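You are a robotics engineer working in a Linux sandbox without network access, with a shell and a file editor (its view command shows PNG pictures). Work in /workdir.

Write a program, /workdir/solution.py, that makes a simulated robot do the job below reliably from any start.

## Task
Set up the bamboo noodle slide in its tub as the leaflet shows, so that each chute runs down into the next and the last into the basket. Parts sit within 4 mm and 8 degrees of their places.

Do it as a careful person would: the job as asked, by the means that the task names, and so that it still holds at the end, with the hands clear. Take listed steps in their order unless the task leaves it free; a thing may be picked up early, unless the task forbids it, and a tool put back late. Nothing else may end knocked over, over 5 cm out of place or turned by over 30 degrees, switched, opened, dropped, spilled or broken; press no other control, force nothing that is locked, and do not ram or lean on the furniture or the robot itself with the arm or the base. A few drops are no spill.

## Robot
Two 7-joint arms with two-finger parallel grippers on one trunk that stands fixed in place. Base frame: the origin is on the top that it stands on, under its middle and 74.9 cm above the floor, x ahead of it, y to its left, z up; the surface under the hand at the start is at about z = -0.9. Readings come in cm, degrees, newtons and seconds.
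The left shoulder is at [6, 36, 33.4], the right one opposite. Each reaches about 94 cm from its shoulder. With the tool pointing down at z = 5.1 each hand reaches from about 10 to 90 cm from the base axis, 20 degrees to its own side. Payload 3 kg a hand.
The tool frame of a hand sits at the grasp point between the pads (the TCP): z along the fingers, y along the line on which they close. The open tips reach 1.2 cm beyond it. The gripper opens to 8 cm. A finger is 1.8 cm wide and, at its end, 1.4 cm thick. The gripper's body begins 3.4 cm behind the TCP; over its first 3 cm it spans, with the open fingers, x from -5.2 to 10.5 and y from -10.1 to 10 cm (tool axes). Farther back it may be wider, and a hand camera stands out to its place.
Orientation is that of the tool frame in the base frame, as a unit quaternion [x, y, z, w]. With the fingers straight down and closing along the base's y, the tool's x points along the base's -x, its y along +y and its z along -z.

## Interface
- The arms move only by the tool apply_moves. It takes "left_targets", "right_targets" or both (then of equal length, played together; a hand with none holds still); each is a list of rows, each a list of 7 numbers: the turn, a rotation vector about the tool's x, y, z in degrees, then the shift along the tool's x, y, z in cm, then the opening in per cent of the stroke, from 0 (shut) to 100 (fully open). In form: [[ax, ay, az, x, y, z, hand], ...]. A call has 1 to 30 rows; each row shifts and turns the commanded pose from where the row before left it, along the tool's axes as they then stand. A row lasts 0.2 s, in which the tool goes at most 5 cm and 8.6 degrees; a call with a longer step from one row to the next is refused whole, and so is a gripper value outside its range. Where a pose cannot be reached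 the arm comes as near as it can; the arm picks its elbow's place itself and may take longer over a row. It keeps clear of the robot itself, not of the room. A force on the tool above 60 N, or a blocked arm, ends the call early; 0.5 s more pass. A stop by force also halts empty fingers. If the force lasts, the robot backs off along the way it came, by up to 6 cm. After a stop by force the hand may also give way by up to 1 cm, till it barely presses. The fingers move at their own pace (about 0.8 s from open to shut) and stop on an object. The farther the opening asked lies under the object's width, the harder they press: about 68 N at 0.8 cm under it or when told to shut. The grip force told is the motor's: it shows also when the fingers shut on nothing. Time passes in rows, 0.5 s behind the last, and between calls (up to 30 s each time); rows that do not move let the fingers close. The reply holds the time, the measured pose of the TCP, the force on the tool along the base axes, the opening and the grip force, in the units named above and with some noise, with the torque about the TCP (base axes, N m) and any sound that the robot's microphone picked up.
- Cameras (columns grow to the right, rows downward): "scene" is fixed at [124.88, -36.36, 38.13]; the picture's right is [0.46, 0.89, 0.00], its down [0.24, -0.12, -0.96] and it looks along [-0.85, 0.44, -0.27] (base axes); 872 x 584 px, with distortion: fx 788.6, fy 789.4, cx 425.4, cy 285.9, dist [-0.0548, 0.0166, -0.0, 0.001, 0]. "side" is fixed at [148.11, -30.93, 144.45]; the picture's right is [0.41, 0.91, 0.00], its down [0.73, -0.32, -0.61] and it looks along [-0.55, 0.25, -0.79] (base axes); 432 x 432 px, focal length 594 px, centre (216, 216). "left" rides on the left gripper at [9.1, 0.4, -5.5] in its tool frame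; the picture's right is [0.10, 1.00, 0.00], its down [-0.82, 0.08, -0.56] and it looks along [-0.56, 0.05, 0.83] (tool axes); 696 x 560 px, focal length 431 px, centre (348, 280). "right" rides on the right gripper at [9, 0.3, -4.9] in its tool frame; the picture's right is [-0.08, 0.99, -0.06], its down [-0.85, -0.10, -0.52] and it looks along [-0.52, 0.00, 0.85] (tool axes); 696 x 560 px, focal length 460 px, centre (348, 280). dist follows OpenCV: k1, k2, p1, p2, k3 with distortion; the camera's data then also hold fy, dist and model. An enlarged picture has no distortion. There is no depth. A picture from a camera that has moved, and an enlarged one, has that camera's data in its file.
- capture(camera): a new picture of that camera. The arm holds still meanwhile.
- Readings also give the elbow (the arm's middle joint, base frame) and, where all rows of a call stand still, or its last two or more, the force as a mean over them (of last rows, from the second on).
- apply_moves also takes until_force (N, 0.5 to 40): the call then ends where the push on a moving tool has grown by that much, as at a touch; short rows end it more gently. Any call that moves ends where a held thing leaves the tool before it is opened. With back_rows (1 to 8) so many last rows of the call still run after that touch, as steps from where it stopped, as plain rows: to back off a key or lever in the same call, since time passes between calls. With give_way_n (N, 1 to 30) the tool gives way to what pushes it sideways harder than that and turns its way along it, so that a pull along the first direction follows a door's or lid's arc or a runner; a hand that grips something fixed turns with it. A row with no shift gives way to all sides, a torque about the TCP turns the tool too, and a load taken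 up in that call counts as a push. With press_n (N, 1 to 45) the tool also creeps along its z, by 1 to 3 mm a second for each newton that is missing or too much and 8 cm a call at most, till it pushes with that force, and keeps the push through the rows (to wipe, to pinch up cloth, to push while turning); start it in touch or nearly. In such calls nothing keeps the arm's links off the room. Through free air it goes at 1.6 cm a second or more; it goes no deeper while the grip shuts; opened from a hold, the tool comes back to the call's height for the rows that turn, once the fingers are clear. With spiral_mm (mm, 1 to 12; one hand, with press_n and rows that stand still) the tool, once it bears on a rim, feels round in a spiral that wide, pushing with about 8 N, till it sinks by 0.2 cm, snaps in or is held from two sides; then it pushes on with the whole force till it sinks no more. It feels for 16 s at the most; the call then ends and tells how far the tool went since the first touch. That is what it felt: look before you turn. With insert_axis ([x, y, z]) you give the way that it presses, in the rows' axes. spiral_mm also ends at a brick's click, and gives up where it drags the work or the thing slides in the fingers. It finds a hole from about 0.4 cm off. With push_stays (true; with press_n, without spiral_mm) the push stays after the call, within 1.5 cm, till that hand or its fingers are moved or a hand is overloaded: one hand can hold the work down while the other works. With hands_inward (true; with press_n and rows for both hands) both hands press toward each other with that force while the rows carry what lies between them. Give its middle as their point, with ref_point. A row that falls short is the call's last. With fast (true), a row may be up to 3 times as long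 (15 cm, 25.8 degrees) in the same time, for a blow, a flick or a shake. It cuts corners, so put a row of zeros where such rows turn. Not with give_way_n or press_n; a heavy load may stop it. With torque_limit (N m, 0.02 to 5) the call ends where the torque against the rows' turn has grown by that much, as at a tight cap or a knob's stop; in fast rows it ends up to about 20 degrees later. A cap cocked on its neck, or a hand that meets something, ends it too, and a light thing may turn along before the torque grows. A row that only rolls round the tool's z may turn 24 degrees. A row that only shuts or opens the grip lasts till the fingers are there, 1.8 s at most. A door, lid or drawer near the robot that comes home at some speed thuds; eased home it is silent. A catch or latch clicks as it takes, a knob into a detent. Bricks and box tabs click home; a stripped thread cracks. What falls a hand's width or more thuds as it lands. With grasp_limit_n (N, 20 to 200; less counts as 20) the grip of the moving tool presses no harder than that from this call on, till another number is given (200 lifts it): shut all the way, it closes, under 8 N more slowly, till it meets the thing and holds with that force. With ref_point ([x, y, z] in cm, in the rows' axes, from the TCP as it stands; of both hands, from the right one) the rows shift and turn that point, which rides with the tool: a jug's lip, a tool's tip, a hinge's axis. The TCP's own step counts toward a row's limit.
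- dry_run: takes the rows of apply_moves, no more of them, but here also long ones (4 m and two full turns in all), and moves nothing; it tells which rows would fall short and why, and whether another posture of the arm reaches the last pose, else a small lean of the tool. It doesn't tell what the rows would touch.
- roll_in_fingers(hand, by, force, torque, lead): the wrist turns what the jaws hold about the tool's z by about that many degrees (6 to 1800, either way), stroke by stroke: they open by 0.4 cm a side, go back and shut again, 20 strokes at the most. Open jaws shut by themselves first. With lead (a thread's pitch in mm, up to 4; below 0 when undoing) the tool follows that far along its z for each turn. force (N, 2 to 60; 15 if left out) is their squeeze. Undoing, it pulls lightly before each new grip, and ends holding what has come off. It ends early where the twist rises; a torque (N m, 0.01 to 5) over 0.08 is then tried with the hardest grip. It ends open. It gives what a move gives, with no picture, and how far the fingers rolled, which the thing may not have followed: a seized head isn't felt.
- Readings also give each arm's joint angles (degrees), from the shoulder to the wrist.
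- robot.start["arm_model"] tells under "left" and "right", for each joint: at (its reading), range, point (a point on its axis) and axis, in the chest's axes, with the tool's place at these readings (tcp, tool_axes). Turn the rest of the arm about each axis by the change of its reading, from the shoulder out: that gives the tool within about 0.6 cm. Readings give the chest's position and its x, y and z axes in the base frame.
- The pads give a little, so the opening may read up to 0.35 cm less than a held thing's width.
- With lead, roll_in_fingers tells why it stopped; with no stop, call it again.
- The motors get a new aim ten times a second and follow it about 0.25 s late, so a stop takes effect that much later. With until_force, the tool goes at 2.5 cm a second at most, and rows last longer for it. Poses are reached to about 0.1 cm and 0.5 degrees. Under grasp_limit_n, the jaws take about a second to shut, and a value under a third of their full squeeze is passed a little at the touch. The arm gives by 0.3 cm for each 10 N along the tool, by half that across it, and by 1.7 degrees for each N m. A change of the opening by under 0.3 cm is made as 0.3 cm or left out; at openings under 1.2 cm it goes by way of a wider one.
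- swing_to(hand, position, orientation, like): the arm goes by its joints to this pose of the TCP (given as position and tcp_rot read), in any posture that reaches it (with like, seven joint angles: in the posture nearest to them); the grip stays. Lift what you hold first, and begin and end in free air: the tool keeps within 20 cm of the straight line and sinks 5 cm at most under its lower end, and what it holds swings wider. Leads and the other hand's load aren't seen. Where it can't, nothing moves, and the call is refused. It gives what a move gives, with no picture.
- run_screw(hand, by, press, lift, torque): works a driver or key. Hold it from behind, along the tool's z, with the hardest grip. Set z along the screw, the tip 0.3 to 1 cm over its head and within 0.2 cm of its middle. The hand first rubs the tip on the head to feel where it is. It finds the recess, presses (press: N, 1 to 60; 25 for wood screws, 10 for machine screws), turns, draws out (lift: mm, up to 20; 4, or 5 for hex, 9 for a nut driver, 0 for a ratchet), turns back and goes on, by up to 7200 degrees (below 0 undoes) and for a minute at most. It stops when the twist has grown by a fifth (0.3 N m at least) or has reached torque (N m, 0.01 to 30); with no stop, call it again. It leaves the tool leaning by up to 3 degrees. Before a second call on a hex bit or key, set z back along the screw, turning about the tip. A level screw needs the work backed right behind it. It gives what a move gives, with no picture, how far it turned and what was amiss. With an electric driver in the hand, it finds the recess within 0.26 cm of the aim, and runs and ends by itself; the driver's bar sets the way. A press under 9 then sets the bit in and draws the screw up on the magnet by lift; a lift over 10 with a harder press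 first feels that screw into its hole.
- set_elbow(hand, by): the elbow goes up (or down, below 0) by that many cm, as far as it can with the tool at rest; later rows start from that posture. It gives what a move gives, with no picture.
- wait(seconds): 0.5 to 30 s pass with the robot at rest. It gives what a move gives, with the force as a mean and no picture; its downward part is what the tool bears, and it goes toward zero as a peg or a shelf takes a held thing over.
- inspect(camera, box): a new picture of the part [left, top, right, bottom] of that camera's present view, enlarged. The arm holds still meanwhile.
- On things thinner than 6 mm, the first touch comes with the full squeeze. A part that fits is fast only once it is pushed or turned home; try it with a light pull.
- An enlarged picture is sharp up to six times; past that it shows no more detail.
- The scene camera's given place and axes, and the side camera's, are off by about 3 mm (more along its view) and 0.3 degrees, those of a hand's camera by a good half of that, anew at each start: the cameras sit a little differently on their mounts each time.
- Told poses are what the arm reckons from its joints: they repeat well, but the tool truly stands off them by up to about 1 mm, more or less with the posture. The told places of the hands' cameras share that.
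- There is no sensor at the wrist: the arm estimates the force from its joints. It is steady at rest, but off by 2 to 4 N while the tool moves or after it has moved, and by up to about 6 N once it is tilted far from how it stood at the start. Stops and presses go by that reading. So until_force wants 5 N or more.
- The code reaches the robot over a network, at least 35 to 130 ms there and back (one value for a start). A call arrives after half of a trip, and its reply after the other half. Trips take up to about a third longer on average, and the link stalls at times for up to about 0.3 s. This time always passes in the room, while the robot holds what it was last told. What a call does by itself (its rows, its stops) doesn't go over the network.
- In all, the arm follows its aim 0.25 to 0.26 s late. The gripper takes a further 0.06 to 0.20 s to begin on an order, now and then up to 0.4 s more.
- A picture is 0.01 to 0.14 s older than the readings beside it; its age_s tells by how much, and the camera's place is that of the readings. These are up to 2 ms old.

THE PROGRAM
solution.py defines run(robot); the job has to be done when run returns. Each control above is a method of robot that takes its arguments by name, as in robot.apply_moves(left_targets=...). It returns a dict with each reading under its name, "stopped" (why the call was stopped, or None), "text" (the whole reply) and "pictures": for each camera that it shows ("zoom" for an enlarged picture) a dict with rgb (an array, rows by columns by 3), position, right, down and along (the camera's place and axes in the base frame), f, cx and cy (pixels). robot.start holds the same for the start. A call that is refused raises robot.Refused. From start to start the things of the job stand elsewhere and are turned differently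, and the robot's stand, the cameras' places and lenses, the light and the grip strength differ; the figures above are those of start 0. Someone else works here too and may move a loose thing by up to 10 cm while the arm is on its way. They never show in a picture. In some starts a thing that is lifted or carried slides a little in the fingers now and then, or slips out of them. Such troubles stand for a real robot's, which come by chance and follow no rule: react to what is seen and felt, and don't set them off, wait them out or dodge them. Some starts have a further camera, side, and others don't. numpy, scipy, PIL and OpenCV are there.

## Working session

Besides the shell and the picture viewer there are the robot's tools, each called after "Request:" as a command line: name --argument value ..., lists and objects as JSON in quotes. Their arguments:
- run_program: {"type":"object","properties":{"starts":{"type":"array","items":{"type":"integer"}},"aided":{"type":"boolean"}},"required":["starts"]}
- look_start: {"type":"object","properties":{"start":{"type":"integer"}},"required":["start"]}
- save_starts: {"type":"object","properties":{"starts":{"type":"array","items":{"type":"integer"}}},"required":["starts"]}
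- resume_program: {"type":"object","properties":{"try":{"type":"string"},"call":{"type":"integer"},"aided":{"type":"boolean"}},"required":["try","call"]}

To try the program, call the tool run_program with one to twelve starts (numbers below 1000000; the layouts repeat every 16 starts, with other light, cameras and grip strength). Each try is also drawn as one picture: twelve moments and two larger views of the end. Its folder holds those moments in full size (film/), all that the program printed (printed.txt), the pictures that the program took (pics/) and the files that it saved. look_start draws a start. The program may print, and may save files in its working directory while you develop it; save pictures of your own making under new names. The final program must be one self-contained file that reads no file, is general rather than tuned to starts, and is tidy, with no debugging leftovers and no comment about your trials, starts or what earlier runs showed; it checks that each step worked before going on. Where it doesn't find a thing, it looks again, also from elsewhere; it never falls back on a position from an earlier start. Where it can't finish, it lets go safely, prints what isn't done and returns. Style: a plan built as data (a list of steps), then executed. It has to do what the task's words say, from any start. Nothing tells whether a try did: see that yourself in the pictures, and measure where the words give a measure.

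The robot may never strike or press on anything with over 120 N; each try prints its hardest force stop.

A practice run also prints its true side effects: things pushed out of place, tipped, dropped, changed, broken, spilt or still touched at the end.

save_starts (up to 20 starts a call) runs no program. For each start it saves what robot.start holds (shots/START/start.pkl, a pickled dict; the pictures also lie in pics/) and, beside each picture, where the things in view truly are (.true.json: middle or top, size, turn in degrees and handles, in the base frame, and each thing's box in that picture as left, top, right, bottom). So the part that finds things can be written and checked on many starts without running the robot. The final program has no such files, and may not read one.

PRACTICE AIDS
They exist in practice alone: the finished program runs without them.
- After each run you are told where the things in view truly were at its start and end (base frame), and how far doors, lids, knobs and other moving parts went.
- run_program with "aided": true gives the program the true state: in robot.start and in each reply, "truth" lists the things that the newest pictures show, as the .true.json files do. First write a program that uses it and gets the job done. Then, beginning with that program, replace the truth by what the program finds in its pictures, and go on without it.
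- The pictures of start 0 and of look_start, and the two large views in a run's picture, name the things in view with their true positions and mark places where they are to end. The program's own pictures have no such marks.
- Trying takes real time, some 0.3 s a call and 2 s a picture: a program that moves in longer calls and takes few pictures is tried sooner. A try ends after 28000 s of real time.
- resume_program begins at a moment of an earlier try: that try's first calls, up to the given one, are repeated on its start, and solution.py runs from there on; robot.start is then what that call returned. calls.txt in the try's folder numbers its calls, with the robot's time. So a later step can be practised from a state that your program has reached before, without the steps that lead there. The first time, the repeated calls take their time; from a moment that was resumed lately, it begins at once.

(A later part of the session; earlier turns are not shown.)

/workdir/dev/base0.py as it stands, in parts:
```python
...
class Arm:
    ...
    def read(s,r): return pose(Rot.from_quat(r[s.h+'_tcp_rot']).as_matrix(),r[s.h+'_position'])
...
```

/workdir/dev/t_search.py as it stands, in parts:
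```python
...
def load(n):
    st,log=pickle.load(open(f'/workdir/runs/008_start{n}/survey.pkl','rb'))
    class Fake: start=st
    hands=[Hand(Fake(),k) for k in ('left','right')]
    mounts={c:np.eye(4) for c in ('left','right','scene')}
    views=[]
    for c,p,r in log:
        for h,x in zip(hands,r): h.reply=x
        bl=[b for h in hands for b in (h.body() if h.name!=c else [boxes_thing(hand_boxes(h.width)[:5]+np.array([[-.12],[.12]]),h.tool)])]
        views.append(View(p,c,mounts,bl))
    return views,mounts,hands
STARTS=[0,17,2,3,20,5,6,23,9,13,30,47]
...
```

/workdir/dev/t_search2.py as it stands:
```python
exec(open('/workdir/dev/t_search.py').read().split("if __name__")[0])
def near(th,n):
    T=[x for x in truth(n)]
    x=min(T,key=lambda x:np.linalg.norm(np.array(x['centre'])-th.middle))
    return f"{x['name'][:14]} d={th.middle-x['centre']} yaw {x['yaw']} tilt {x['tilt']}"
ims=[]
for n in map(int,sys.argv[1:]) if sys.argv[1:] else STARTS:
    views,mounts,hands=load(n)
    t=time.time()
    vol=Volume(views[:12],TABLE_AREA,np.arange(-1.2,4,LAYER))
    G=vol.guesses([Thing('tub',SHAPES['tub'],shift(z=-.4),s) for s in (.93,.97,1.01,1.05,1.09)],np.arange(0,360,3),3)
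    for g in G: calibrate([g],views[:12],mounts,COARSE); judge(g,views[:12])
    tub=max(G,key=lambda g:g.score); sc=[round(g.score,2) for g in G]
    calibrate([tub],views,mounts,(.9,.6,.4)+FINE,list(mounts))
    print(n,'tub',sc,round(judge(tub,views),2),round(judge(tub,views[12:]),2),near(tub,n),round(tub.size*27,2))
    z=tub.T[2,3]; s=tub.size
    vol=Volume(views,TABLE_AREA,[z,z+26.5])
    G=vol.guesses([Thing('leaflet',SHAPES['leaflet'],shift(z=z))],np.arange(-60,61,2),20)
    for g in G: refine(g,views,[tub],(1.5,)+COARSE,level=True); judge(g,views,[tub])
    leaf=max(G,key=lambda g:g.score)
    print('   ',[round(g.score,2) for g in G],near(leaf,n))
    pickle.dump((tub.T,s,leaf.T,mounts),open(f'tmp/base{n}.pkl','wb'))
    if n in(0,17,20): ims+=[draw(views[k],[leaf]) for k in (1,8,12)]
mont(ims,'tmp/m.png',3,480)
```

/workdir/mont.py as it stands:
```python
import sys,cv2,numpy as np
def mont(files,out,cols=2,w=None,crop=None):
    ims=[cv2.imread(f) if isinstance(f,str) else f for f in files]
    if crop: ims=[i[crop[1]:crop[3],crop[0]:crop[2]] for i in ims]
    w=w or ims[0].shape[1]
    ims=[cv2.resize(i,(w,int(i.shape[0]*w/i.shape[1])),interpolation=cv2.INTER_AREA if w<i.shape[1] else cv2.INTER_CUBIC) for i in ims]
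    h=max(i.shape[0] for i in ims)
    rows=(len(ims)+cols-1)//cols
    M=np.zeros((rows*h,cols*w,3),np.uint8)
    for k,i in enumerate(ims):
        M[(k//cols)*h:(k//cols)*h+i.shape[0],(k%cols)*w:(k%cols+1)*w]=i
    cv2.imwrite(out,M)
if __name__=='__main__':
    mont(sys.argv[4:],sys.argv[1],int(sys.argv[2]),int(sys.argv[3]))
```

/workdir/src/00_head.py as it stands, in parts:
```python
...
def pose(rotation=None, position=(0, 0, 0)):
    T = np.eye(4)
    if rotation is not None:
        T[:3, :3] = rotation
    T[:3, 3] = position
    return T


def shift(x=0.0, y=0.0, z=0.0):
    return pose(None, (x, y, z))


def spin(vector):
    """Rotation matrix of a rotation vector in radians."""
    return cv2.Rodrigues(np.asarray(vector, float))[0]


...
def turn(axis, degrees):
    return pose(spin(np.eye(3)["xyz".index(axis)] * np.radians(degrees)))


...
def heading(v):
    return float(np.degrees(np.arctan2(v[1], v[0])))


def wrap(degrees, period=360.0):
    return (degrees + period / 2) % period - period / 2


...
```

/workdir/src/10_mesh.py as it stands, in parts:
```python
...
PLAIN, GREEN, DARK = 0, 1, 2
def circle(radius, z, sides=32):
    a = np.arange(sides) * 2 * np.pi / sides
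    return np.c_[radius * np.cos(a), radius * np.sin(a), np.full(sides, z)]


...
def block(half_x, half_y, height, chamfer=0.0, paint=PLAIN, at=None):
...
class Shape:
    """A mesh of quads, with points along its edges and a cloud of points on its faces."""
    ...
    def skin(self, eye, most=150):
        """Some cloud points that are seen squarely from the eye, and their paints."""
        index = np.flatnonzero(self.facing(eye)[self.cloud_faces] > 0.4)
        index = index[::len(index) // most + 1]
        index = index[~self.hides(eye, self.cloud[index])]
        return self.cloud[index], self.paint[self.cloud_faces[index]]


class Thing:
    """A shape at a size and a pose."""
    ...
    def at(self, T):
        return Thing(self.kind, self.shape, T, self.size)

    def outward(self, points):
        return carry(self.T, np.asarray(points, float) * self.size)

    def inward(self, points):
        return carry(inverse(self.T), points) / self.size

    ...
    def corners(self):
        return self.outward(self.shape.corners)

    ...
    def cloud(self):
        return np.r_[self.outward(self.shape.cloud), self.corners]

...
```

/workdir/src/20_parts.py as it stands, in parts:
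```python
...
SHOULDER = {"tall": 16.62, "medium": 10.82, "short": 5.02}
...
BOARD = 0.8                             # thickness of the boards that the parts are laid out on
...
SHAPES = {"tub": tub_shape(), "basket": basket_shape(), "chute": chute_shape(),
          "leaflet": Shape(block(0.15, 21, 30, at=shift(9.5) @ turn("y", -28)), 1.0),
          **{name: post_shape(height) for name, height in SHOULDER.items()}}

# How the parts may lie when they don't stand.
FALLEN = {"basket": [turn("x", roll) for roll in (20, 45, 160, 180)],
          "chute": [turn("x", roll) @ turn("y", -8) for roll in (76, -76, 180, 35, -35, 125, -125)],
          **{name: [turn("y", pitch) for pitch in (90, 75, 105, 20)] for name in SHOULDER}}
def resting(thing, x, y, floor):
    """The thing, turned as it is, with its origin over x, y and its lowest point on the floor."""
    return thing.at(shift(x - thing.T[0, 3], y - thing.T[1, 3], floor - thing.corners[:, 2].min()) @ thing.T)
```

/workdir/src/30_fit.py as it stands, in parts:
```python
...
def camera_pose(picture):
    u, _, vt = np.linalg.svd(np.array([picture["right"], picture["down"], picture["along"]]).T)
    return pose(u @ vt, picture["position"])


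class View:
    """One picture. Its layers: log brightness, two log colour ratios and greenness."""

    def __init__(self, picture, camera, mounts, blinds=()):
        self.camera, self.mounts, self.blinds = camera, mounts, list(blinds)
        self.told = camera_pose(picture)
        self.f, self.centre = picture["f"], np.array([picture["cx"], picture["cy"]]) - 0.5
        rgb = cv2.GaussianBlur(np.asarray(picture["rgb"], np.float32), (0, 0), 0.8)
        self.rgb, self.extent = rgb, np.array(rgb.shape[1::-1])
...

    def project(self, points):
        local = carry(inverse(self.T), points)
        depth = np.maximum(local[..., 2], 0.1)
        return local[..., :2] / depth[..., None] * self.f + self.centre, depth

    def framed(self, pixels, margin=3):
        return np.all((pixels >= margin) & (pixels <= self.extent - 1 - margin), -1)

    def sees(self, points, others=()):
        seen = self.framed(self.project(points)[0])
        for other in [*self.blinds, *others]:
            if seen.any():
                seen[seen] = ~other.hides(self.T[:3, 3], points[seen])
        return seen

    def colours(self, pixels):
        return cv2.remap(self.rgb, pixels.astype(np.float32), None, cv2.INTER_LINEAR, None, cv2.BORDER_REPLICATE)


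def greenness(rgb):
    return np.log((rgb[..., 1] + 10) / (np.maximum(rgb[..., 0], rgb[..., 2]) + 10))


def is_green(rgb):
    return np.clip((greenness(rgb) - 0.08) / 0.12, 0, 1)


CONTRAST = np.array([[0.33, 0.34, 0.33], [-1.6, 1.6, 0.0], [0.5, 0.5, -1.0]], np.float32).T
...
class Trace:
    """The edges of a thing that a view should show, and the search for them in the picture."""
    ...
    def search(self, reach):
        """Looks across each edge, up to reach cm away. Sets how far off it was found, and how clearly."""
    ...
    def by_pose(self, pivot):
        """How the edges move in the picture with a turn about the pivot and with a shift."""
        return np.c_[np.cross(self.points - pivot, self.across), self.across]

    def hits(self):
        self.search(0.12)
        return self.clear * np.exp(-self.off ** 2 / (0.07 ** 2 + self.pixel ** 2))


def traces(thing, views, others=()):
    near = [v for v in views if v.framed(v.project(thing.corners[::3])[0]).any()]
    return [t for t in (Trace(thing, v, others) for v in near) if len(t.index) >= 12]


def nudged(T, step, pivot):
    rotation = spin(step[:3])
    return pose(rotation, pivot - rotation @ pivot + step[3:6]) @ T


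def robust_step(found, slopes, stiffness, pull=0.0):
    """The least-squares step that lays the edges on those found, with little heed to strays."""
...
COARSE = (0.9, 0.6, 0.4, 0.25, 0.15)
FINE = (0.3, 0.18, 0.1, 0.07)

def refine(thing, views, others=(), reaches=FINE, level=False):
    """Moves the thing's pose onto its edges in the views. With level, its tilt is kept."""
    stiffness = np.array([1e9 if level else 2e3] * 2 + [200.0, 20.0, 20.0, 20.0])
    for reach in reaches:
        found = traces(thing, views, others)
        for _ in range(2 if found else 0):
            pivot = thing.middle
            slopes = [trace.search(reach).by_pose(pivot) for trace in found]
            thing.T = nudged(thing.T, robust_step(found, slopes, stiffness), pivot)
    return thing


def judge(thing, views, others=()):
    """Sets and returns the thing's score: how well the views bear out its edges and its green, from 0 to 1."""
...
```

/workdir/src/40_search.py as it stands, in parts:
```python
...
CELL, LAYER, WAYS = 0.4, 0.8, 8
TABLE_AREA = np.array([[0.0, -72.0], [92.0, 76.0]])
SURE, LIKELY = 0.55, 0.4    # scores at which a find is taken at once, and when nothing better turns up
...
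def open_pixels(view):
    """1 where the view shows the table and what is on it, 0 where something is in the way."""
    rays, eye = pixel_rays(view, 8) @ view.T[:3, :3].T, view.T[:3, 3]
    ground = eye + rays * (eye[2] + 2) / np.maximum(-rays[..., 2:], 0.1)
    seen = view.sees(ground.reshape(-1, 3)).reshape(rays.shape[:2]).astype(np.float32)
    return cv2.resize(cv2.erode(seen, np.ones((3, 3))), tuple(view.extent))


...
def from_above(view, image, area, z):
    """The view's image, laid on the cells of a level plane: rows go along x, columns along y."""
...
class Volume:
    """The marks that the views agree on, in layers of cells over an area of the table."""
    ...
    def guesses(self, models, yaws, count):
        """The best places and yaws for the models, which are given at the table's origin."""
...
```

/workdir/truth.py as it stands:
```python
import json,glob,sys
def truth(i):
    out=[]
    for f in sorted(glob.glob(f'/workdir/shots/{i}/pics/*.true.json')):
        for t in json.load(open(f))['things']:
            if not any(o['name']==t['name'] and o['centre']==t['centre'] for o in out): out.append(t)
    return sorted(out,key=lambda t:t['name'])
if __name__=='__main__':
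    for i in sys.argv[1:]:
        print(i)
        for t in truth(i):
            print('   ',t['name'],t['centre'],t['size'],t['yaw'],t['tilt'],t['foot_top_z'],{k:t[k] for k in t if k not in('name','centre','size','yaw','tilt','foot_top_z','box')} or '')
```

View /workdir/tmp/m.png

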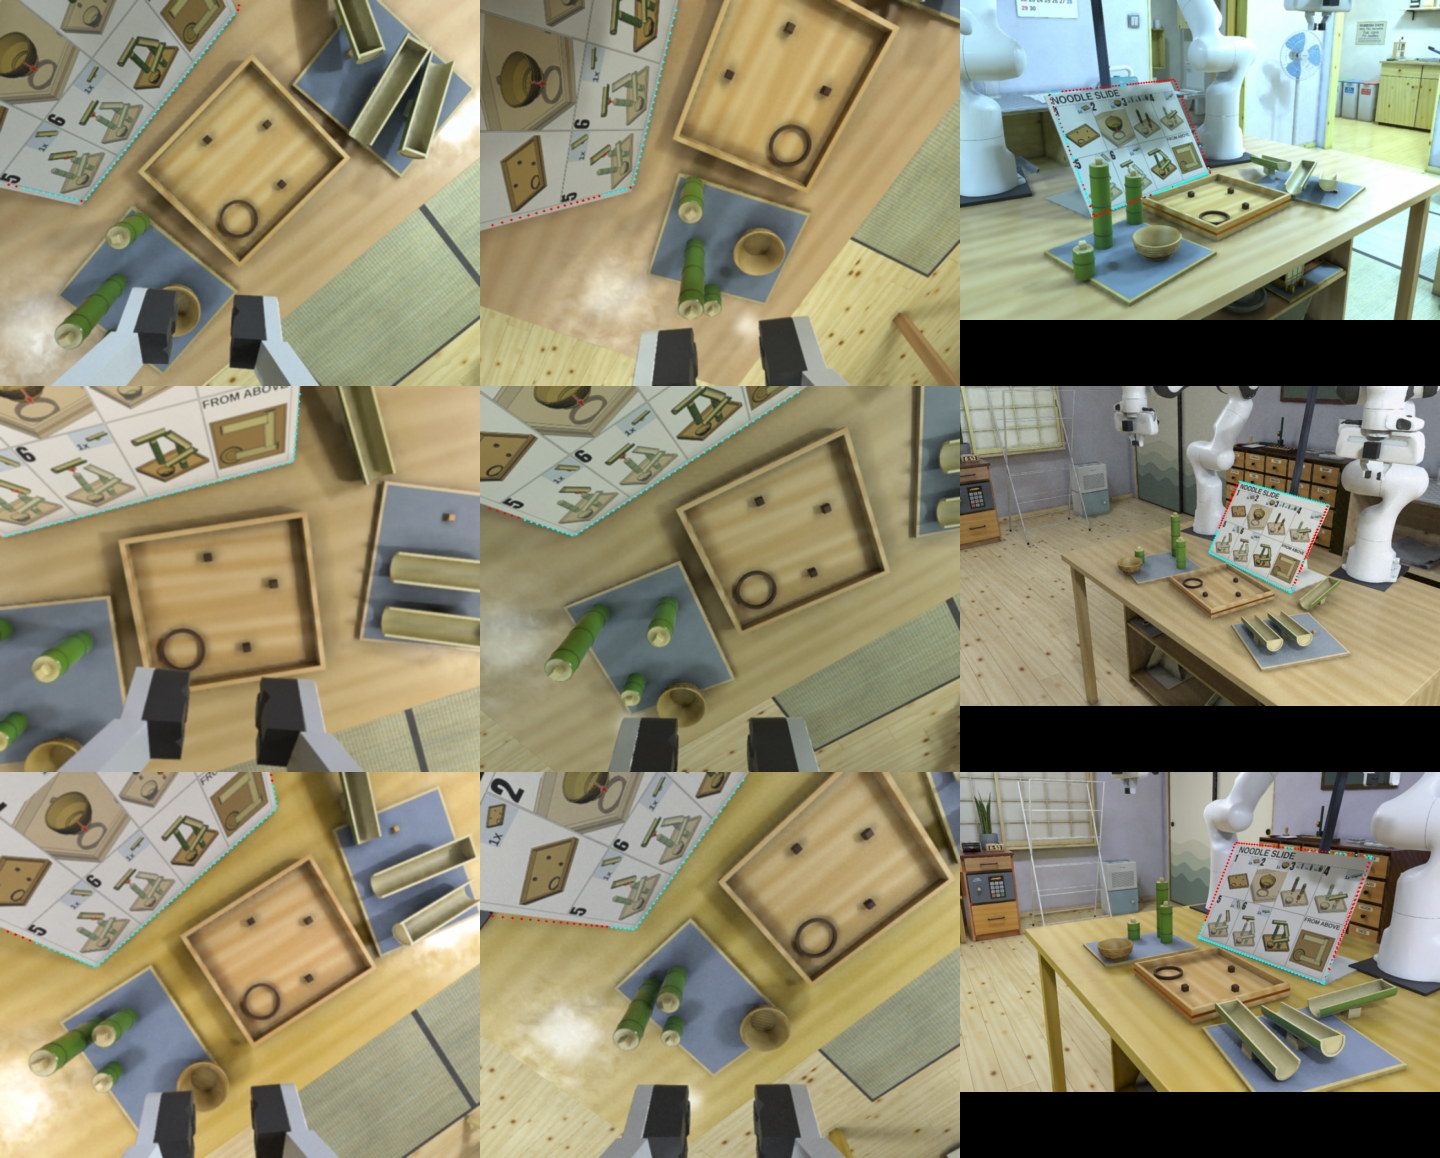

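```bash
cd /workdir && cat > dev/t3.py <<'EOF'
exec(open('/workdir/dev/t_search.py').read().split("if __name__")[0])
def sample(th,views,paint,others=()):
    out=[]
    for v in views:
        P,p=th.shape.skin(th.inward(v.T[:3,3]),400); P=th.outward(P[p==paint]); 
        if len(P)==0: continue
        P=P[v.sees(P,others)]
        if len(P): out.append(v.colours(v.project(P)[0][None])[0])
    return np.concatenate(out) if out else np.zeros((0,3))
def chroma(c): return np.log((c[...,[0,2]]+10)/(c[...,1:2]+10))
for n in STARTS:
    views,mounts,hands=load(n)
    T,s,L,m=pickle.load(open(f'tmp/base{n}.pkl','rb')); mounts.update(m)
    tub=Thing('tub',SHAPES['tub'],T,s)
    res=[]
    for H in (29,29.7,30.4):
        leaf=Thing('leaflet',Shape(block(0.15, 21, H), 1.0),L@shift(9.5) @ turn("y", -29))
        refine(leaf,views,[tub],(2,1.5,1.5)+COARSE+FINE)
        res.append((round(judge(leaf,views),2),round(leaf.tilt,1),round(leaf.T[2,3]-T[2,3],2)))
    print(n,np.array(res).tolist())
    z=T[2,3]
    vol=Volume(views[:12],np.array([[25,-50],[75,55.]]),z+np.arange(0,21,LAYER))
    found={}
    for kind in ('tall','basket','chute'):
        G=vol.guesses([Thing(kind,SHAPES[kind],shift(z=z+dz),s) for dz in (0,.8)],np.arange(0,360,4) if kind=='chute' else [0],3)
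        for g in G: refine(g,views,[tub],COARSE[1:],level=True); judge(g,views,[tub])
        found[kind]=max(G,key=lambda g:g.score)
    for cam in ('left','right','scene'):
        vs=[v for v in views if v.camera==cam]
        c=sample(leaf,vs,PLAIN); c=c[c.min(1)>np.median(c.min(1))]; w=np.median(chroma(c),0)
        line=f'   {cam:6s} white {w} {np.median(c,0).round()}'
        for name,th,p in (('post',found['tall'],GREEN),('top',found['tall'],PLAIN),('chuteG',found['chute'],GREEN),('chuteP',found['chute'],PLAIN),('tub',tub,PLAIN)):
            c=sample(th,vs,p)
            line+=f' {name} {np.median(chroma(c),0)-w if len(c) else None}'
        print(line)
EOF
python3 dev/t3.py
```

```text
0 [[0.75, 30.0, 0.51], [0.76, 30.0, 0.52], [0.75, 30.0, 0.5]]
   left   white [-0.03 -0.04] [164. 170. 163.] post [-0.29 -0.72] top [ 0.05 -0.24] chuteG [-0.05 -0.2 ] chuteP [ 0.03 -0.24] tub [ 0.16 -0.35]
   right  white [-0.01 -0.08] [165. 166. 152.] post [-0.24 -0.63] top [ 0.05 -0.24] chuteG None chuteP [ 0.04 -0.23] tub [ 0.16 -0.34]
   scene  white [-0.19  0.04] [160. 195. 202.] post [-0.23 -0.77] top [ 0.07 -0.34] chuteG None chuteP [ 0.03 -0.14] tub [ 0.21 -0.44]
17 [[0.76, 30.0, 0.48], [0.75, 30.0, 0.49], [0.75, 30.0, 0.47]]
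   left   white [ 0.03 -0.06] [217. 212. 200.] post [-0.38 -0.7 ] top None chuteG [-0.17 -0.35] chuteP [ 0.03 -0.29] tub [ 0.14 -0.32]
   right  white [-0.04 -0.08] [175. 182. 167.] post [-0.28 -0.66] top [ 0.03 -0.27] chuteG None chuteP [ 0.03 -0.25] tub [ 0.14 -0.26]
   scene  white [-0.01 -0.03] [196. 198. 193.] post [-0.25 -0.7 ] top [ 0.05 -0.34] chuteG [-0.14 -0.32] chuteP [ 0.03 -0.24] tub [ 0.14 -0.27]
2 [[0.74, 30.0, 0.46], [0.73, 30.0, 0.45], [0.75, 30.0, 0.45]]
   left   white [-0.02 -0.01] [192. 196. 194.] post [-0.21 -0.54] top [ 0.05 -0.21] chuteG [-0.12 -0.3 ] chuteP [ 0.03 -0.24] tub [ 0.19 -0.21]
   right  white [ 0.   -0.04] [193. 193. 186.] post [-0.24 -0.58] top [ 0.05 -0.24] chuteG None chuteP [ 0.03 -0.27] tub [ 0.2  -0.26]
   scene  white [-0.04 -0.11] [190. 198. 177.] post [-0.2 -0.6] top [ 0.09 -0.27] chuteG [-0.14 -0.4 ] chuteP [ 0.03 -0.25] tub [ 0.26 -0.25]
3 [[0.79, 30.2, 0.46], [0.77, 30.2, 0.46], [0.77, 30.2, 0.46]]
   left   white [ 0.   -0.15] [178. 178. 152.] post [-0.32 -0.78] top [ 0.01 -0.32] chuteG None chuteP [ 0.03 -0.26] tub [ 0.21 -0.41]
   right  white [ 0.01 -0.07] [161. 159. 147.] post [-0.29 -0.55] top [ 0.02 -0.3 ] chuteG None chuteP [ 0.03 -0.19] tub [ 0.2  -0.32]
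   scene  white [ 0.1 -0.1] [173. 155. 140.] post [-0.31 -0.82] top [ 0.02 -0.34] chuteG [-0.26 -0.57] chuteP [ 0.04 -0.24] tub [ 0.24 -0.37]
20 [[0.76, 30.3, 0.44], [0.75, 30.1, 0.44], [0.75, 30.3, 0.44]]
   left   white [ 0.02 -0.02] [183. 179. 175.] post [-0.23 -0.62] top [ 0.05 -0.23] chuteG None chuteP [ 0.03 -0.23] tub [ 0.17 -0.34]
   right  white [-0.01 -0.02] [175. 176. 173.] post [-0.25 -0.62] top [ 0.04 -0.25] chuteG None chuteP [ 0.01 -0.19] tub [ 0.13 -0.32]
   scene  white [-0.01  0.01] [173. 176. 177.] post [-0.27 -0.86] top [ 0.08 -0.34] chuteG [-0.25 -0.44] chuteP [ 0.02 -0.26] tub [ 0.17 -0.37]
5 [[0.75, 29.9, 0.44], [0.74, 29.9, 0.46], [0.74, 29.9, 0.45]]
   left   white [-0.01 -0.13] [176. 177. 154.] post [-0.29 -0.75] top [ 0.01 -0.29] chuteG None chuteP [ 0.02 -0.18] tub [ 0.12 -0.27]
   right  white [-0.03 -0.1 ] [156. 162. 147.] post [-0.28 -0.77] top [ 0.02 -0.33] chuteG None chuteP [ 0.03 -0.17] tub [ 0.14 -0.3 ]
   scene  white [-0.05 -0.17] [146. 155. 130.] post [-0.33 -0.82] top [ 0.02 -0.43] chuteG None chuteP [ 0.02 -0.25] tub [ 0.13 -0.3 ]
6 [[0.75, 29.7, 0.44], [0.75, 29.6, 0.41], [0.74, 29.6, 0.39]]
   left   white [ 0.03 -0.14] [162. 158. 136.] post [-0.21 -0.57] top [ 0.02 -0.2 ] chuteG None chuteP [ 0.04 -0.18] tub [ 0.14 -0.29]
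   right  white [ 0.06 -0.16] [165. 155. 131.] post [-0.24 -0.62] top [ 0.03 -0.25] chuteG None chuteP [ 0.05 -0.19] tub [ 0.18 -0.35]
   scene  white [-0.02 -0.1 ] [171. 174. 157.] post [-0.26 -0.69] top [ 0.02 -0.25] chuteG None chuteP [ 0.05 -0.26] tub [ 0.14 -0.32]
23 [[0.7, 30.1, 0.5], [0.71, 29.8, 0.52], [0.71, 30.1, 0.5]]
   left   white [0.05 0.01] [167. 159. 161.] post [-0.27 -0.77] top [ 0.02 -0.3 ] chuteG None chuteP [ 0.03 -0.27] tub [ 0.14 -0.27]
   right  white [-0.04 -0.02] [167. 174. 170.] post [-0.34 -0.73] top [ 0.02 -0.34] chuteG None chuteP [ 0.02 -0.28] tub [ 0.16 -0.32]
   scene  white [-0.03  0.04] [165. 169. 176.] post [-0.29 -0.72] top [ 0.02 -0.36] chuteG [-0.23 -0.5 ] chuteP [ 0.03 -0.32] tub [ 0.14 -0.29]
9 [[0.73, 29.9, 0.47], [0.76, 30.0, 0.5], [0.72, 30.1, 0.45]]
   left   white [-0.01 -0.02] [172. 174. 170.] post None top None chuteG None chuteP [ 0.02 -0.24] tub [ 0.23 -0.37]
   right  white [-0.01 -0.17] [183. 184. 155.] post [-0.22 -0.67] top [ 0.06 -0.25] chuteG None chuteP [ 0.01 -0.22] tub [ 0.19 -0.35]
   scene  white [-0.01 -0.08] [181. 183. 168.] post [-0.21 -0.69] top [ 0.08 -0.29] chuteG None chuteP [ 0.06 -0.28] tub [ 0.14 -0.23]
13 [[0.8, 30.1, 0.45], [0.81, 30.0, 0.46], [0.8, 30.1, 0.45]]
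   left   white [ 0.03 -0.05] [144. 141. 134.] post [-0.35 -0.65] top [ 0.01 -0.35] chuteG None chuteP [ 0.02 -0.26] tub [ 0.24 -0.31]
   right  white [ 0.03 -0.06] [141. 137. 128.] post [-0.29 -0.54] top [ 0.02 -0.27] chuteG None chuteP [ 0.02 -0.19] tub [ 0.21 -0.27]
   scene  white [-0.05 -0.12] [165. 174. 154.] post [-0.32 -0.69] top [ 0.02 -0.35] chuteG None chuteP [ 0.02 -0.26] tub [ 0.24 -0.3 ]
30 [[0.71, 30.1, 0.51], [0.7, 30.1, 0.49], [0.7, 30.1, 0.49]]
   left   white [ 0.   -0.09] [212. 211. 193.] post [-0.26 -0.63] top None chuteG [-0.17 -0.39] chuteP [ 0.02 -0.26] tub [ 0.19 -0.23]
   right  white [-0.04 -0.04] [207. 216. 208.] post [-0.19 -0.6 ] top [ 0.04 -0.23] chuteG None chuteP [ 0.02 -0.23] tub [ 0.18 -0.21]
   scene  white [ 0.03 -0.06] [218. 212. 200.] post [-0.26 -0.69] top [ 0.03 -0.29] chuteG [-0.26 -0.5 ] chuteP [ 0.01 -0.29] tub [ 0.18 -0.28]
47 [[0.77, 30.2, 0.48], [0.76, 30.2, 0.47], [0.76, 30.2, 0.47]]
   left   white [ 0.05 -0.04] [177. 168. 161.] post [-0.32 -0.82] top [ 0.01 -0.33] chuteG None chuteP [ 0.  -0.3] tub [ 0.11 -0.36]
   right  white [-0.   -0.09] [186. 186. 170.] post [-0.31 -0.92] top [ 0.03 -0.41] chuteG None chuteP [ 0.02 -0.29] tub [ 0.14 -0.42]
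   scene  white [ 0.03 -0.09] [156. 152. 137.] post [-0.33 -0.94] top [ 0.04 -0.44] chuteG None chuteP [ 0.02 -0.37] tub [ 0.15 -0.42]
```

```bash
cd /workdir && cp -r src tmp/src_ctx1 && python3 - <<'EOF'
import re
s=open('src/30_fit.py').read()
a=s.index('class View:'); b=s.index('    def project(self')
s=s[:a]+'''class Camera:
    """What is learnt about a camera: how it sits off its told place, and the gains that make white white."""

    def __init__(self, name):
        self.name, self.mount, self.gains = name, np.eye(4), np.ones(3, np.float32)


class View:
    """One picture, with the things that block it."""

    def __init__(self, picture, camera, blinds=()):
        self.camera, self.blinds, self.told = camera, list(blinds), camera_pose(picture)
        self.f, self.centre = picture["f"], np.array([picture["cx"], picture["cy"]]) - 0.5
        self.rgb = cv2.GaussianBlur(np.asarray(picture["rgb"], np.float32), (0, 0), 0.8) * camera.gains
        self.extent = np.array(self.rgb.shape[1::-1])

    @property
    def T(self):
        return self.told @ self.camera.mount

'''+s[b:]
s=s.replace('''cv2.BORDER_REPLICATE)

''','''cv2.BORDER_REPLICATE)

    def skin(self, thing, others=()):
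        """The colours that the picture shows on the thing, and the paints that are due there."""
        points, paints = thing.shape.skin(thing.inward(self.T[:3, 3]))
        points = thing.outward(points)
        seen = self.sees(points, others)
        u, v = self.project(points[seen])[0].round().astype(int).T
        return self.rgb[v, u], paints[seen]

''')
s=s.replace("(greenness(rgb) - 0.08) / 0.12","(greenness(rgb) - 0.03) / 0.08")
s=s[:s.index('def refine(')]+'''def fit(group, views, others=(), reaches=FINE, level=False, cameras=(), resize=False):
    """Moves a rigid group of things onto its edges in the views. With level, its tilt is kept.

    The mounts of the given cameras, and with resize the size of the things, are fitted along with it.
    """
    others = [other for other in others if other not in group]
    stiffness = np.r_[[1e10 if level else 3e3] * 2, 1e3, [100.0] * 3, 1e3 if resize else 1e14,
                      ([3e6] * 3 + [900] * 3) * len(cameras)]
    pull = np.zeros(len(stiffness))
    for reach in reaches:
        found = [t for thing in group for t in traces(thing, views, [*group, *others])]
        for _ in range(2 if found else 0):
            pivot, slopes = group[0].middle, []
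            for trace in found:
                eye = trace.search(reach).view.T
                by_size = np.sum((trace.points - trace.thing.T[:3, 3]) * trace.across, 1, keepdims=True)
                by_mounts = [-trace.by_pose(eye[:3, 3]) @ np.kron(np.eye(2), eye[:3, :3]) * (c is trace.view.camera)
                             for c in cameras]
                slopes.append(np.hstack([trace.by_pose(pivot), by_size, *by_mounts]))
            step = robust_step(found, slopes, stiffness, pull)
            pull[7:] -= step[7:]
            for thing in group:
                thing.T, thing.size = nudged(thing.T, step, pivot), thing.size * (1 + step[6])
            for camera, change in zip(cameras, step[7:].reshape(-1, 6)):
                camera.mount = camera.mount @ pose(spin(change[:3]), change[3:])


def judge(thing, views, others=()):
    """Sets and returns the thing's score: how well the views bear out its edges and its green, from 0 to 1."""
    found = traces(thing, views, others)
    thing.score = 0.0
    if found and max(trace.share for trace in found) > 0.2:
        colours, paints = map(np.concatenate, zip(*(trace.view.skin(thing, others) for trace in found)))
        green = is_green(colours)
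        thing.score = float(np.concatenate([trace.hits() for trace in found]).mean())
        for wrong in (1 - green[paints == GREEN], green[paints == PLAIN]):
            thing.score *= 1 - wrong.sum() / (len(wrong) + 0.15 * len(green) + 1)
    return thing.score


def best_fit(guesses, views, others=(), reaches=COARSE, **options):
    for guess in guesses:
        fit([guess], views, others, reaches, **options)
    return max(guesses, key=lambda guess: judge(guess, views, others))


def turn_to_tenon(post, views, others):
    """Turns a post about its axis till its square tenon matches the views."""
    def match(degrees):
        found = traces(Thing("tenon", TENON, top @ turn("z", degrees), post.size), views, [post, *others])
        return sum(np.sum(trace.hits() / (trace.pixel + 0.03)) for trace in found)

    top = post.T @ shift(z=SHOULDER[post.kind] * post.size)
    post.T = post.T @ turn("z", max(sorted(range(-45, 45, 5), key=abs), key=match))


def balance_white(paper, views):
    """Sets the gains of each camera so that the paper looks white."""
    for camera in {view.camera for view in views}:
        own = [view for view in views if view.camera is camera]
        colours = np.concatenate([view.skin(paper)[0] for view in own]) + 1
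        if len(colours) > 20:
            pale = colours[colours.min(1) >= np.median(colours.min(1))]
            gains = np.median(pale[:, 1:2] / pale, axis=0)
            camera.gains *= gains
            for view in own:
                view.rgb *= gains


'''
s=s.replace('''    near = [v for v in views if v.framed(v.project(thing.corners[::3])[0]).any()]
    return [t for t in (Trace(thing, v, others) for v in near) if len(t.index) >= 12]''','''    near = [view for view in views if view.framed(view.project(thing.cloud[::5])[0]).any()]
    others = [other for other in others if other is not thing]
    return [trace for trace in (Trace(thing, view, others) for view in near) if len(trace.index) >= 12]''')
s=s.replace('''views, [post, *others])
        return sum''','''views, others)
        return sum''').replace('''    top = post.T @ shift(z=SHOULDER''','''    others = [other for other in others if other is not post]
    top = post.T @ shift(z=SHOULDER''')
open('src/30_fit.py','w').write(s)
s=open('src/20_parts.py').read()
s=s.replace('''Shape(block(0.15, 21, 30, at=shift(9.5) @ turn("y", -28)), 1.0),''','''Shape(block(0.15, 21, 29.8, at=shift(9.6, 0, 0.47) @ turn("y", -30)), 1.0),''')
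s=s.replace('''
# How the parts may lie''','''TENON = Shape(block(0.6, 0.6, 1.29, 0.16))
KIT = ["tall", "medium", "short", "basket", "chute", "chute", "chute"]

# How the parts may lie''')
open('src/20_parts.py','w').write(s)
EOF
cat >> src/40_search.py <<'EOF'
def find_tub(close, far):
    """Finds the tub, and with it the size of the kit, the table's height and the cameras' mounts."""
    volume = Volume(close, TABLE_AREA, np.arange(-2, 5, LAYER))
    models = [Thing("tub", SHAPES["tub"], shift(z=z), size) for size in np.arange(0.9, 1.11, 0.04) for z in (-1.2, 0.4)]
    tub = best_fit(volume.guesses(models, range(0, 360, 3), 5), close, level=True, resize=True)
    cameras = list(dict.fromkeys(view.camera for view in close + far))
    fit([tub], close + far, (), COARSE + FINE, level=True, cameras=cameras, resize=True)
    return tub if judge(tub, close) > LIKELY else None


def find_leaflet(views, tub):
    model = Thing("leaflet", SHAPES["leaflet"], shift(z=tub.T[2, 3]))
    volume = Volume(views, TABLE_AREA, [model.corners[:, 2].min(), model.corners[:, 2].max()])
    leaflet = best_fit(volume.guesses([model], range(-60, 61, 2), 6), views, [tub], (2, 1.4) + COARSE, level=True)
    return leaflet if leaflet.score > LIKELY else None


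def overlap(a, b):
    return np.mean(cKDTree(a.cloud).query(b.cloud, distance_upper_bound=0.5)[0] < 1) > 0.12


def find_parts(close, far, tub, hints):
    """Finds the parts of the kit: at the hinted poses, standing anywhere, or else lying anywhere."""
    views, table = close + far, tub.T[2, 3]
    volume = Volume(close, TABLE_AREA, table + np.arange(0, 21, LAYER))
    parts, doubtful, wanted = [], [], list(KIT)
    for lying, least in ((False, SURE), (True, LIKELY)):
        guesses = [] if lying else [hint.at(hint.T) for hint in hints]
        for kind in dict.fromkeys(wanted):
            models = [resting(Thing(kind, SHAPES[kind], T, tub.size), 0, 0, table + floor)
                      for T in (FALLEN[kind] if lying else [pose()]) for floor in (0, BOARD, 2 * BOARD)]
            yaws = range(0, 360, 6) if lying or kind == "chute" else [0]
            guesses += volume.guesses(models, yaws, 16 if lying else 1 + 2 * wanted.count(kind))
        for guess in guesses:
            best_fit([guess], views, [tub, *parts], COARSE if lying else COARSE[1:])
        doubtful += guesses
        while doubtful:
            best = max(doubtful, key=lambda guess: guess.score)
            if best.score < least:
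                break
            parts.append(best)
            wanted.remove(best.kind)
            doubtful = [g for g in doubtful if g.kind in wanted and g.score > 0.15 and not overlap(best, g)]
            for guess in doubtful:
                judge(guess, views, [tub, *parts])
    for part in parts:
        if part.kind in SHOULDER:
            turn_to_tenon(part, views, parts)
        best_fit([part], views, [tub, *parts], FINE)
    return parts


def find_boards(views, table):
    """The cells in which a blue board shows, and points all over the boards' tops."""
    blue = 0
    for view in views:
        bluish = (view.rgb[..., 2] > 1.12 * view.rgb[..., 0] + 2) * open_pixels(view)
        blue = blue + from_above(view, bluish, TABLE_AREA, table + BOARD)
    bare = ndimage.binary_opening(blue > 1.5)
    labels, count = ndimage.label(ndimage.binary_closing(bare, iterations=4))
    tops = np.zeros(bare.shape, np.uint8)
    for label in range(1, count + 1):
        cells = np.argwhere(labels.T == label)
        if len(cells) * CELL ** 2 > 40:
            cv2.fillConvexPoly(tops, cv2.convexHull(cells.astype(np.int32)), 1)
    cells = np.argwhere(ndimage.binary_dilation(tops, iterations=2))
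    return bare & (tops > 0), np.c_[TABLE_AREA[0] + cells * CELL, np.full(len(cells), table + BOARD)]


EOF
python3 - <<'EOF'
s=open('/workdir/dev/t_search.py').read()
s=s.replace("mounts={c:np.eye(4) for c in","mounts={c:Camera(c) for c in").replace("View(p,c,mounts,bl)","View(p,mounts[c],bl)")
s=s[:s.index("if __name__")]+'''def near(th,n):
    x=min(truth(n),key=lambda x:np.linalg.norm(np.array(x['centre'])-th.middle))
    per={'basket':1,'chute':360,'tub':360}.get(th.kind,90)
    return f"{th.kind} {th.score:.2f} d={np.linalg.norm(th.middle-x['centre']):.2f}/{wrap(heading(th.T[:3,0])-x['yaw'],per):.0f}/{th.tilt-x['tilt']:.0f}"
if __name__=='__main__':
  ims=[]
  for n in map(int,sys.argv[1:]) if sys.argv[1:] else STARTS:
    views,mounts,hands=load(n)
    t=time.time()
    close,far=views[:12],views[12:]
    tub=find_tub(close,far); leaf=find_leaflet(views,tub); balance_white(leaf,views)
    for v in views: v.blinds.append(leaf)
    t1=time.time()
    parts=find_parts(close,far,tub,[])
    bare,tops=find_boards(close,tub.T[2,3])
    print(n,round(t1-t,1),round(time.time()-t1,1),'leaf %.2f'%leaf.score,' | '.join(near(p,n) for p in [tub]+parts))
    pickle.dump(([(p.kind,p.T,p.size) for p in [tub,leaf]+parts],bare,tops),open(f'tmp/found{n}.pkl','wb'))
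    im=np.zeros(bare.shape+(3,),'u1'); c=((tops[:,:2]-TABLE_AREA[0])/CELL).round().astype(int); im[c[:,0],c[:,1]]=90; im[bare]=(255,100,0)
    for p in [tub,leaf]+parts:
        c=((p.cloud[:,:2]-TABLE_AREA[0])/CELL).round().astype(int); im[c[:,0],c[:,1],1]=255
    ims.append(im)
  mont(ims,'tmp/m.png',4,370)
'''
open('/workdir/dev/t_search.py','w').write(s)
EOF
python3 dev/t_search.py
```

```text
0 6.8 11.6 leaf 0.73 tub 0.87 d=0.05/-1/0 | chute 0.72 d=0.05/-0/0 | basket 0.71 d=0.10/-0/0 | chute 0.68 d=0.04/-0/1 | chute 0.68 d=0.05/0/0 | tall 0.61 d=0.05/-2/0 | medium 0.56 d=0.04/1/0 | short 0.52 d=0.08/1/0
17 6.6 10.4 leaf 0.72 tub 0.83 d=0.18/-0/0 | basket 0.68 d=0.18/-0/0 | chute 0.67 d=0.11/0/0 | chute 0.66 d=0.14/-0/0 | chute 0.63 d=0.17/-0/0 | tall 0.63 d=0.12/4/0 | medium 0.58 d=0.12/-1/0 | short 0.53 d=0.15/2/0
2 7.0 15.4 leaf 0.71 tub 0.88 d=0.06/0/0 | chute 0.73 d=0.06/-0/1 | basket 0.70 d=0.23/0/0 | chute 0.67 d=0.09/-0/0 | chute 0.65 d=0.07/1/0 | tall 0.61 d=0.11/0/0 | medium 0.55 d=0.10/1/0 | short 0.53 d=0.11/-2/0
3 6.1 6.9 leaf 0.77 tub 0.85 d=0.08/0/0 | chute 0.70 d=0.09/0/1 | chute 0.67 d=0.08/0/1 | chute 0.65 d=0.12/-0/0 | basket 0.64 d=0.15/0/0 | tall 0.61 d=0.05/1/0 | short 0.56 d=0.06/-2/0 | medium 0.55 d=0.06/-0/0
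20 6.4 21.4 leaf 0.75 tub 0.86 d=0.04/0/0 | chute 0.70 d=0.13/-1/0 | basket 0.67 d=0.10/-0/1 | chute 0.64 d=0.15/-0/0 | chute 0.62 d=0.06/-0/-1 | short 0.48 d=0.10/1/1 | tall 0.55 d=0.07/-0/0 | medium 0.50 d=0.02/2/0
5 6.5 11.7 leaf 0.72 tub 0.84 d=0.07/0/0 | chute 0.80 d=0.10/0/0 | chute 0.71 d=0.08/-0/0 | chute 0.70 d=0.05/-0/0 | basket 0.66 d=0.13/0/1 | medium 0.59 d=0.07/0/0 | tall 0.57 d=0.10/-2/0 | short 0.51 d=0.13/0/0
6 5.9 15.2 leaf 0.72 tub 0.82 d=0.11/-0/0 | chute 0.71 d=0.08/-0/0 | chute 0.70 d=0.13/-0/1 | basket 0.64 d=0.10/-0/0 | chute 0.60 d=0.16/-0/1 | tall 0.58 d=0.22/-0/0 | medium 0.54 d=0.17/1/0 | short 0.47 d=0.25/0/0
23 6.2 16.3 leaf 0.70 tub 0.83 d=0.14/-0/0 | chute 0.70 d=0.06/0/1 | basket 0.69 d=0.13/0/0 | chute 0.68 d=0.14/0/0 | chute 0.67 d=0.10/-0/1 | tall 0.55 d=0.08/1/0 | medium 0.55 d=0.16/0/0 | short 0.50 d=0.16/0/0
9 6.7 15.0 leaf 0.75 tub 0.86 d=0.14/0/0 | chute 0.70 d=0.13/0/0 | chute 0.70 d=0.13/-0/0 | chute 0.66 d=0.13/-0/1 | basket 0.66 d=0.18/-0/0 | medium 0.60 d=0.15/0/0 | tall 0.59 d=0.16/0/0 | short 0.52 d=0.16/2/0
13 6.6 24.0 leaf 0.79 tub 0.86 d=0.06/-0/0 | chute 0.77 d=0.14/0/0 | chute 0.74 d=0.13/-0/0 | basket 0.65 d=0.13/0/1 | chute 0.73 d=0.14/0/-0 | tall 0.53 d=0.05/1/0 | medium 0.52 d=0.14/1/0 | short 0.43 d=0.07/-1/1
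30 7.0 11.6 leaf 0.67 tub 0.86 d=0.21/-0/0 | chute 0.74 d=0.25/-0/0 | basket 0.71 d=0.24/-0/0 | chute 0.69 d=0.23/0/0 | medium 0.64 d=0.11/0/0 | tall 0.66 d=0.20/-0/0 | short 0.60 d=0.15/-1/0 | chute 0.59 d=0.21/0/-0
47 6.9 11.4 leaf 0.76 tub 0.85 d=0.12/0/0 | chute 0.77 d=0.07/0/0 | chute 0.77 d=0.08/0/0 | chute 0.72 d=0.07/0/1 | basket 0.71 d=0.07/-0/1 | tall 0.68 d=0.10/-0/0 | medium 0.69 d=0.13/-1/0 | short 0.74 d=0.15/16/1
```

View /workdir/tmp/m.png

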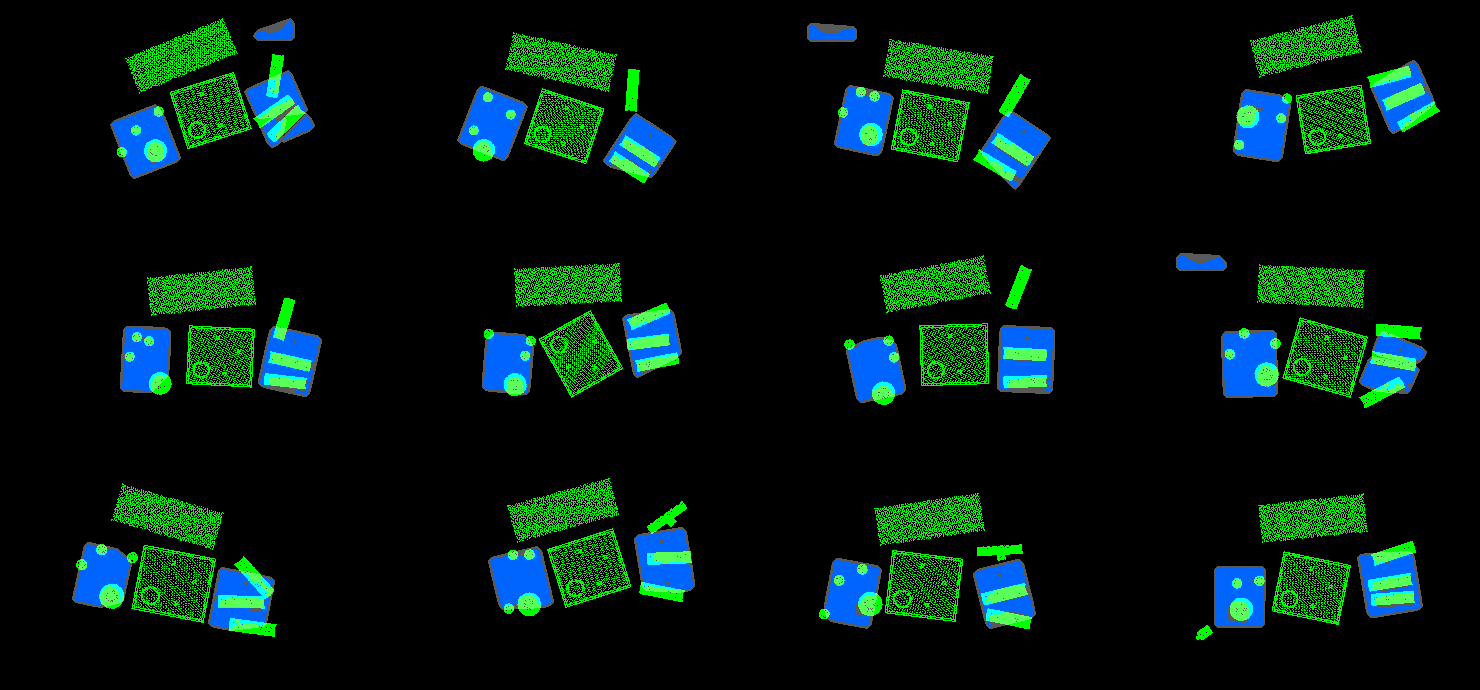

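```bash
cd /workdir && cat > dev/t3.py <<'EOF'
exec(open('/workdir/dev/t_search.py').read().split("if __name__")[0])
ims=[]
def crop(v,th,others,R=5,size=300):
    c,d=v.project(th.middle); r=R*v.f/d; k=size/(2*r)
    M=np.array([[k,0,-(c[0]-r)*k],[0,k,-(c[1]-r)*k]])
    im=cv2.warpAffine(v.rgb[...,::-1].clip(0,255).astype('u1'),M,(size,size),flags=cv2.INTER_CUBIC)
    for t in traces(th,[v],others):
        h=t.hits()
        for p,x in zip(v.project(t.points)[0],h): cv2.circle(im,tuple(int(u) for u in (M@np.r_[p,1])*16),14,(0,0,255) if x<.4 else (255,255,0),-1,cv2.LINE_AA,4)
    cv2.putText(im,'%.2f'%judge(th,[v],others),(5,20),0,.6,(255,255,255),2)
    return im
for n in (13,6):
    views,mounts,hands=load(n)
    close,far=views[:12],views[12:]
    tub=find_tub(close,far); leaf=find_leaflet(views,tub); balance_white(leaf,views)
    th=[Thing(k,SHAPES[k],T,s) for k,T,s in pickle.load(open(f'tmp/found{n}.pkl','rb'))[0]]
    p=[t for t in th if t.kind=='short'][0]
    vs=[v for v in views if traces(p,[v],th)][-4:]
    ims+=[crop(v,p,th,4) for v in vs]
    p=[t for t in th if t.kind=='basket'][0]
    ims+=[crop(views[10],p,th,6)]
mont(ims,'tmp/m.png',5,300)
EOF
python3 dev/t3.py
```

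```text
(no output)
```

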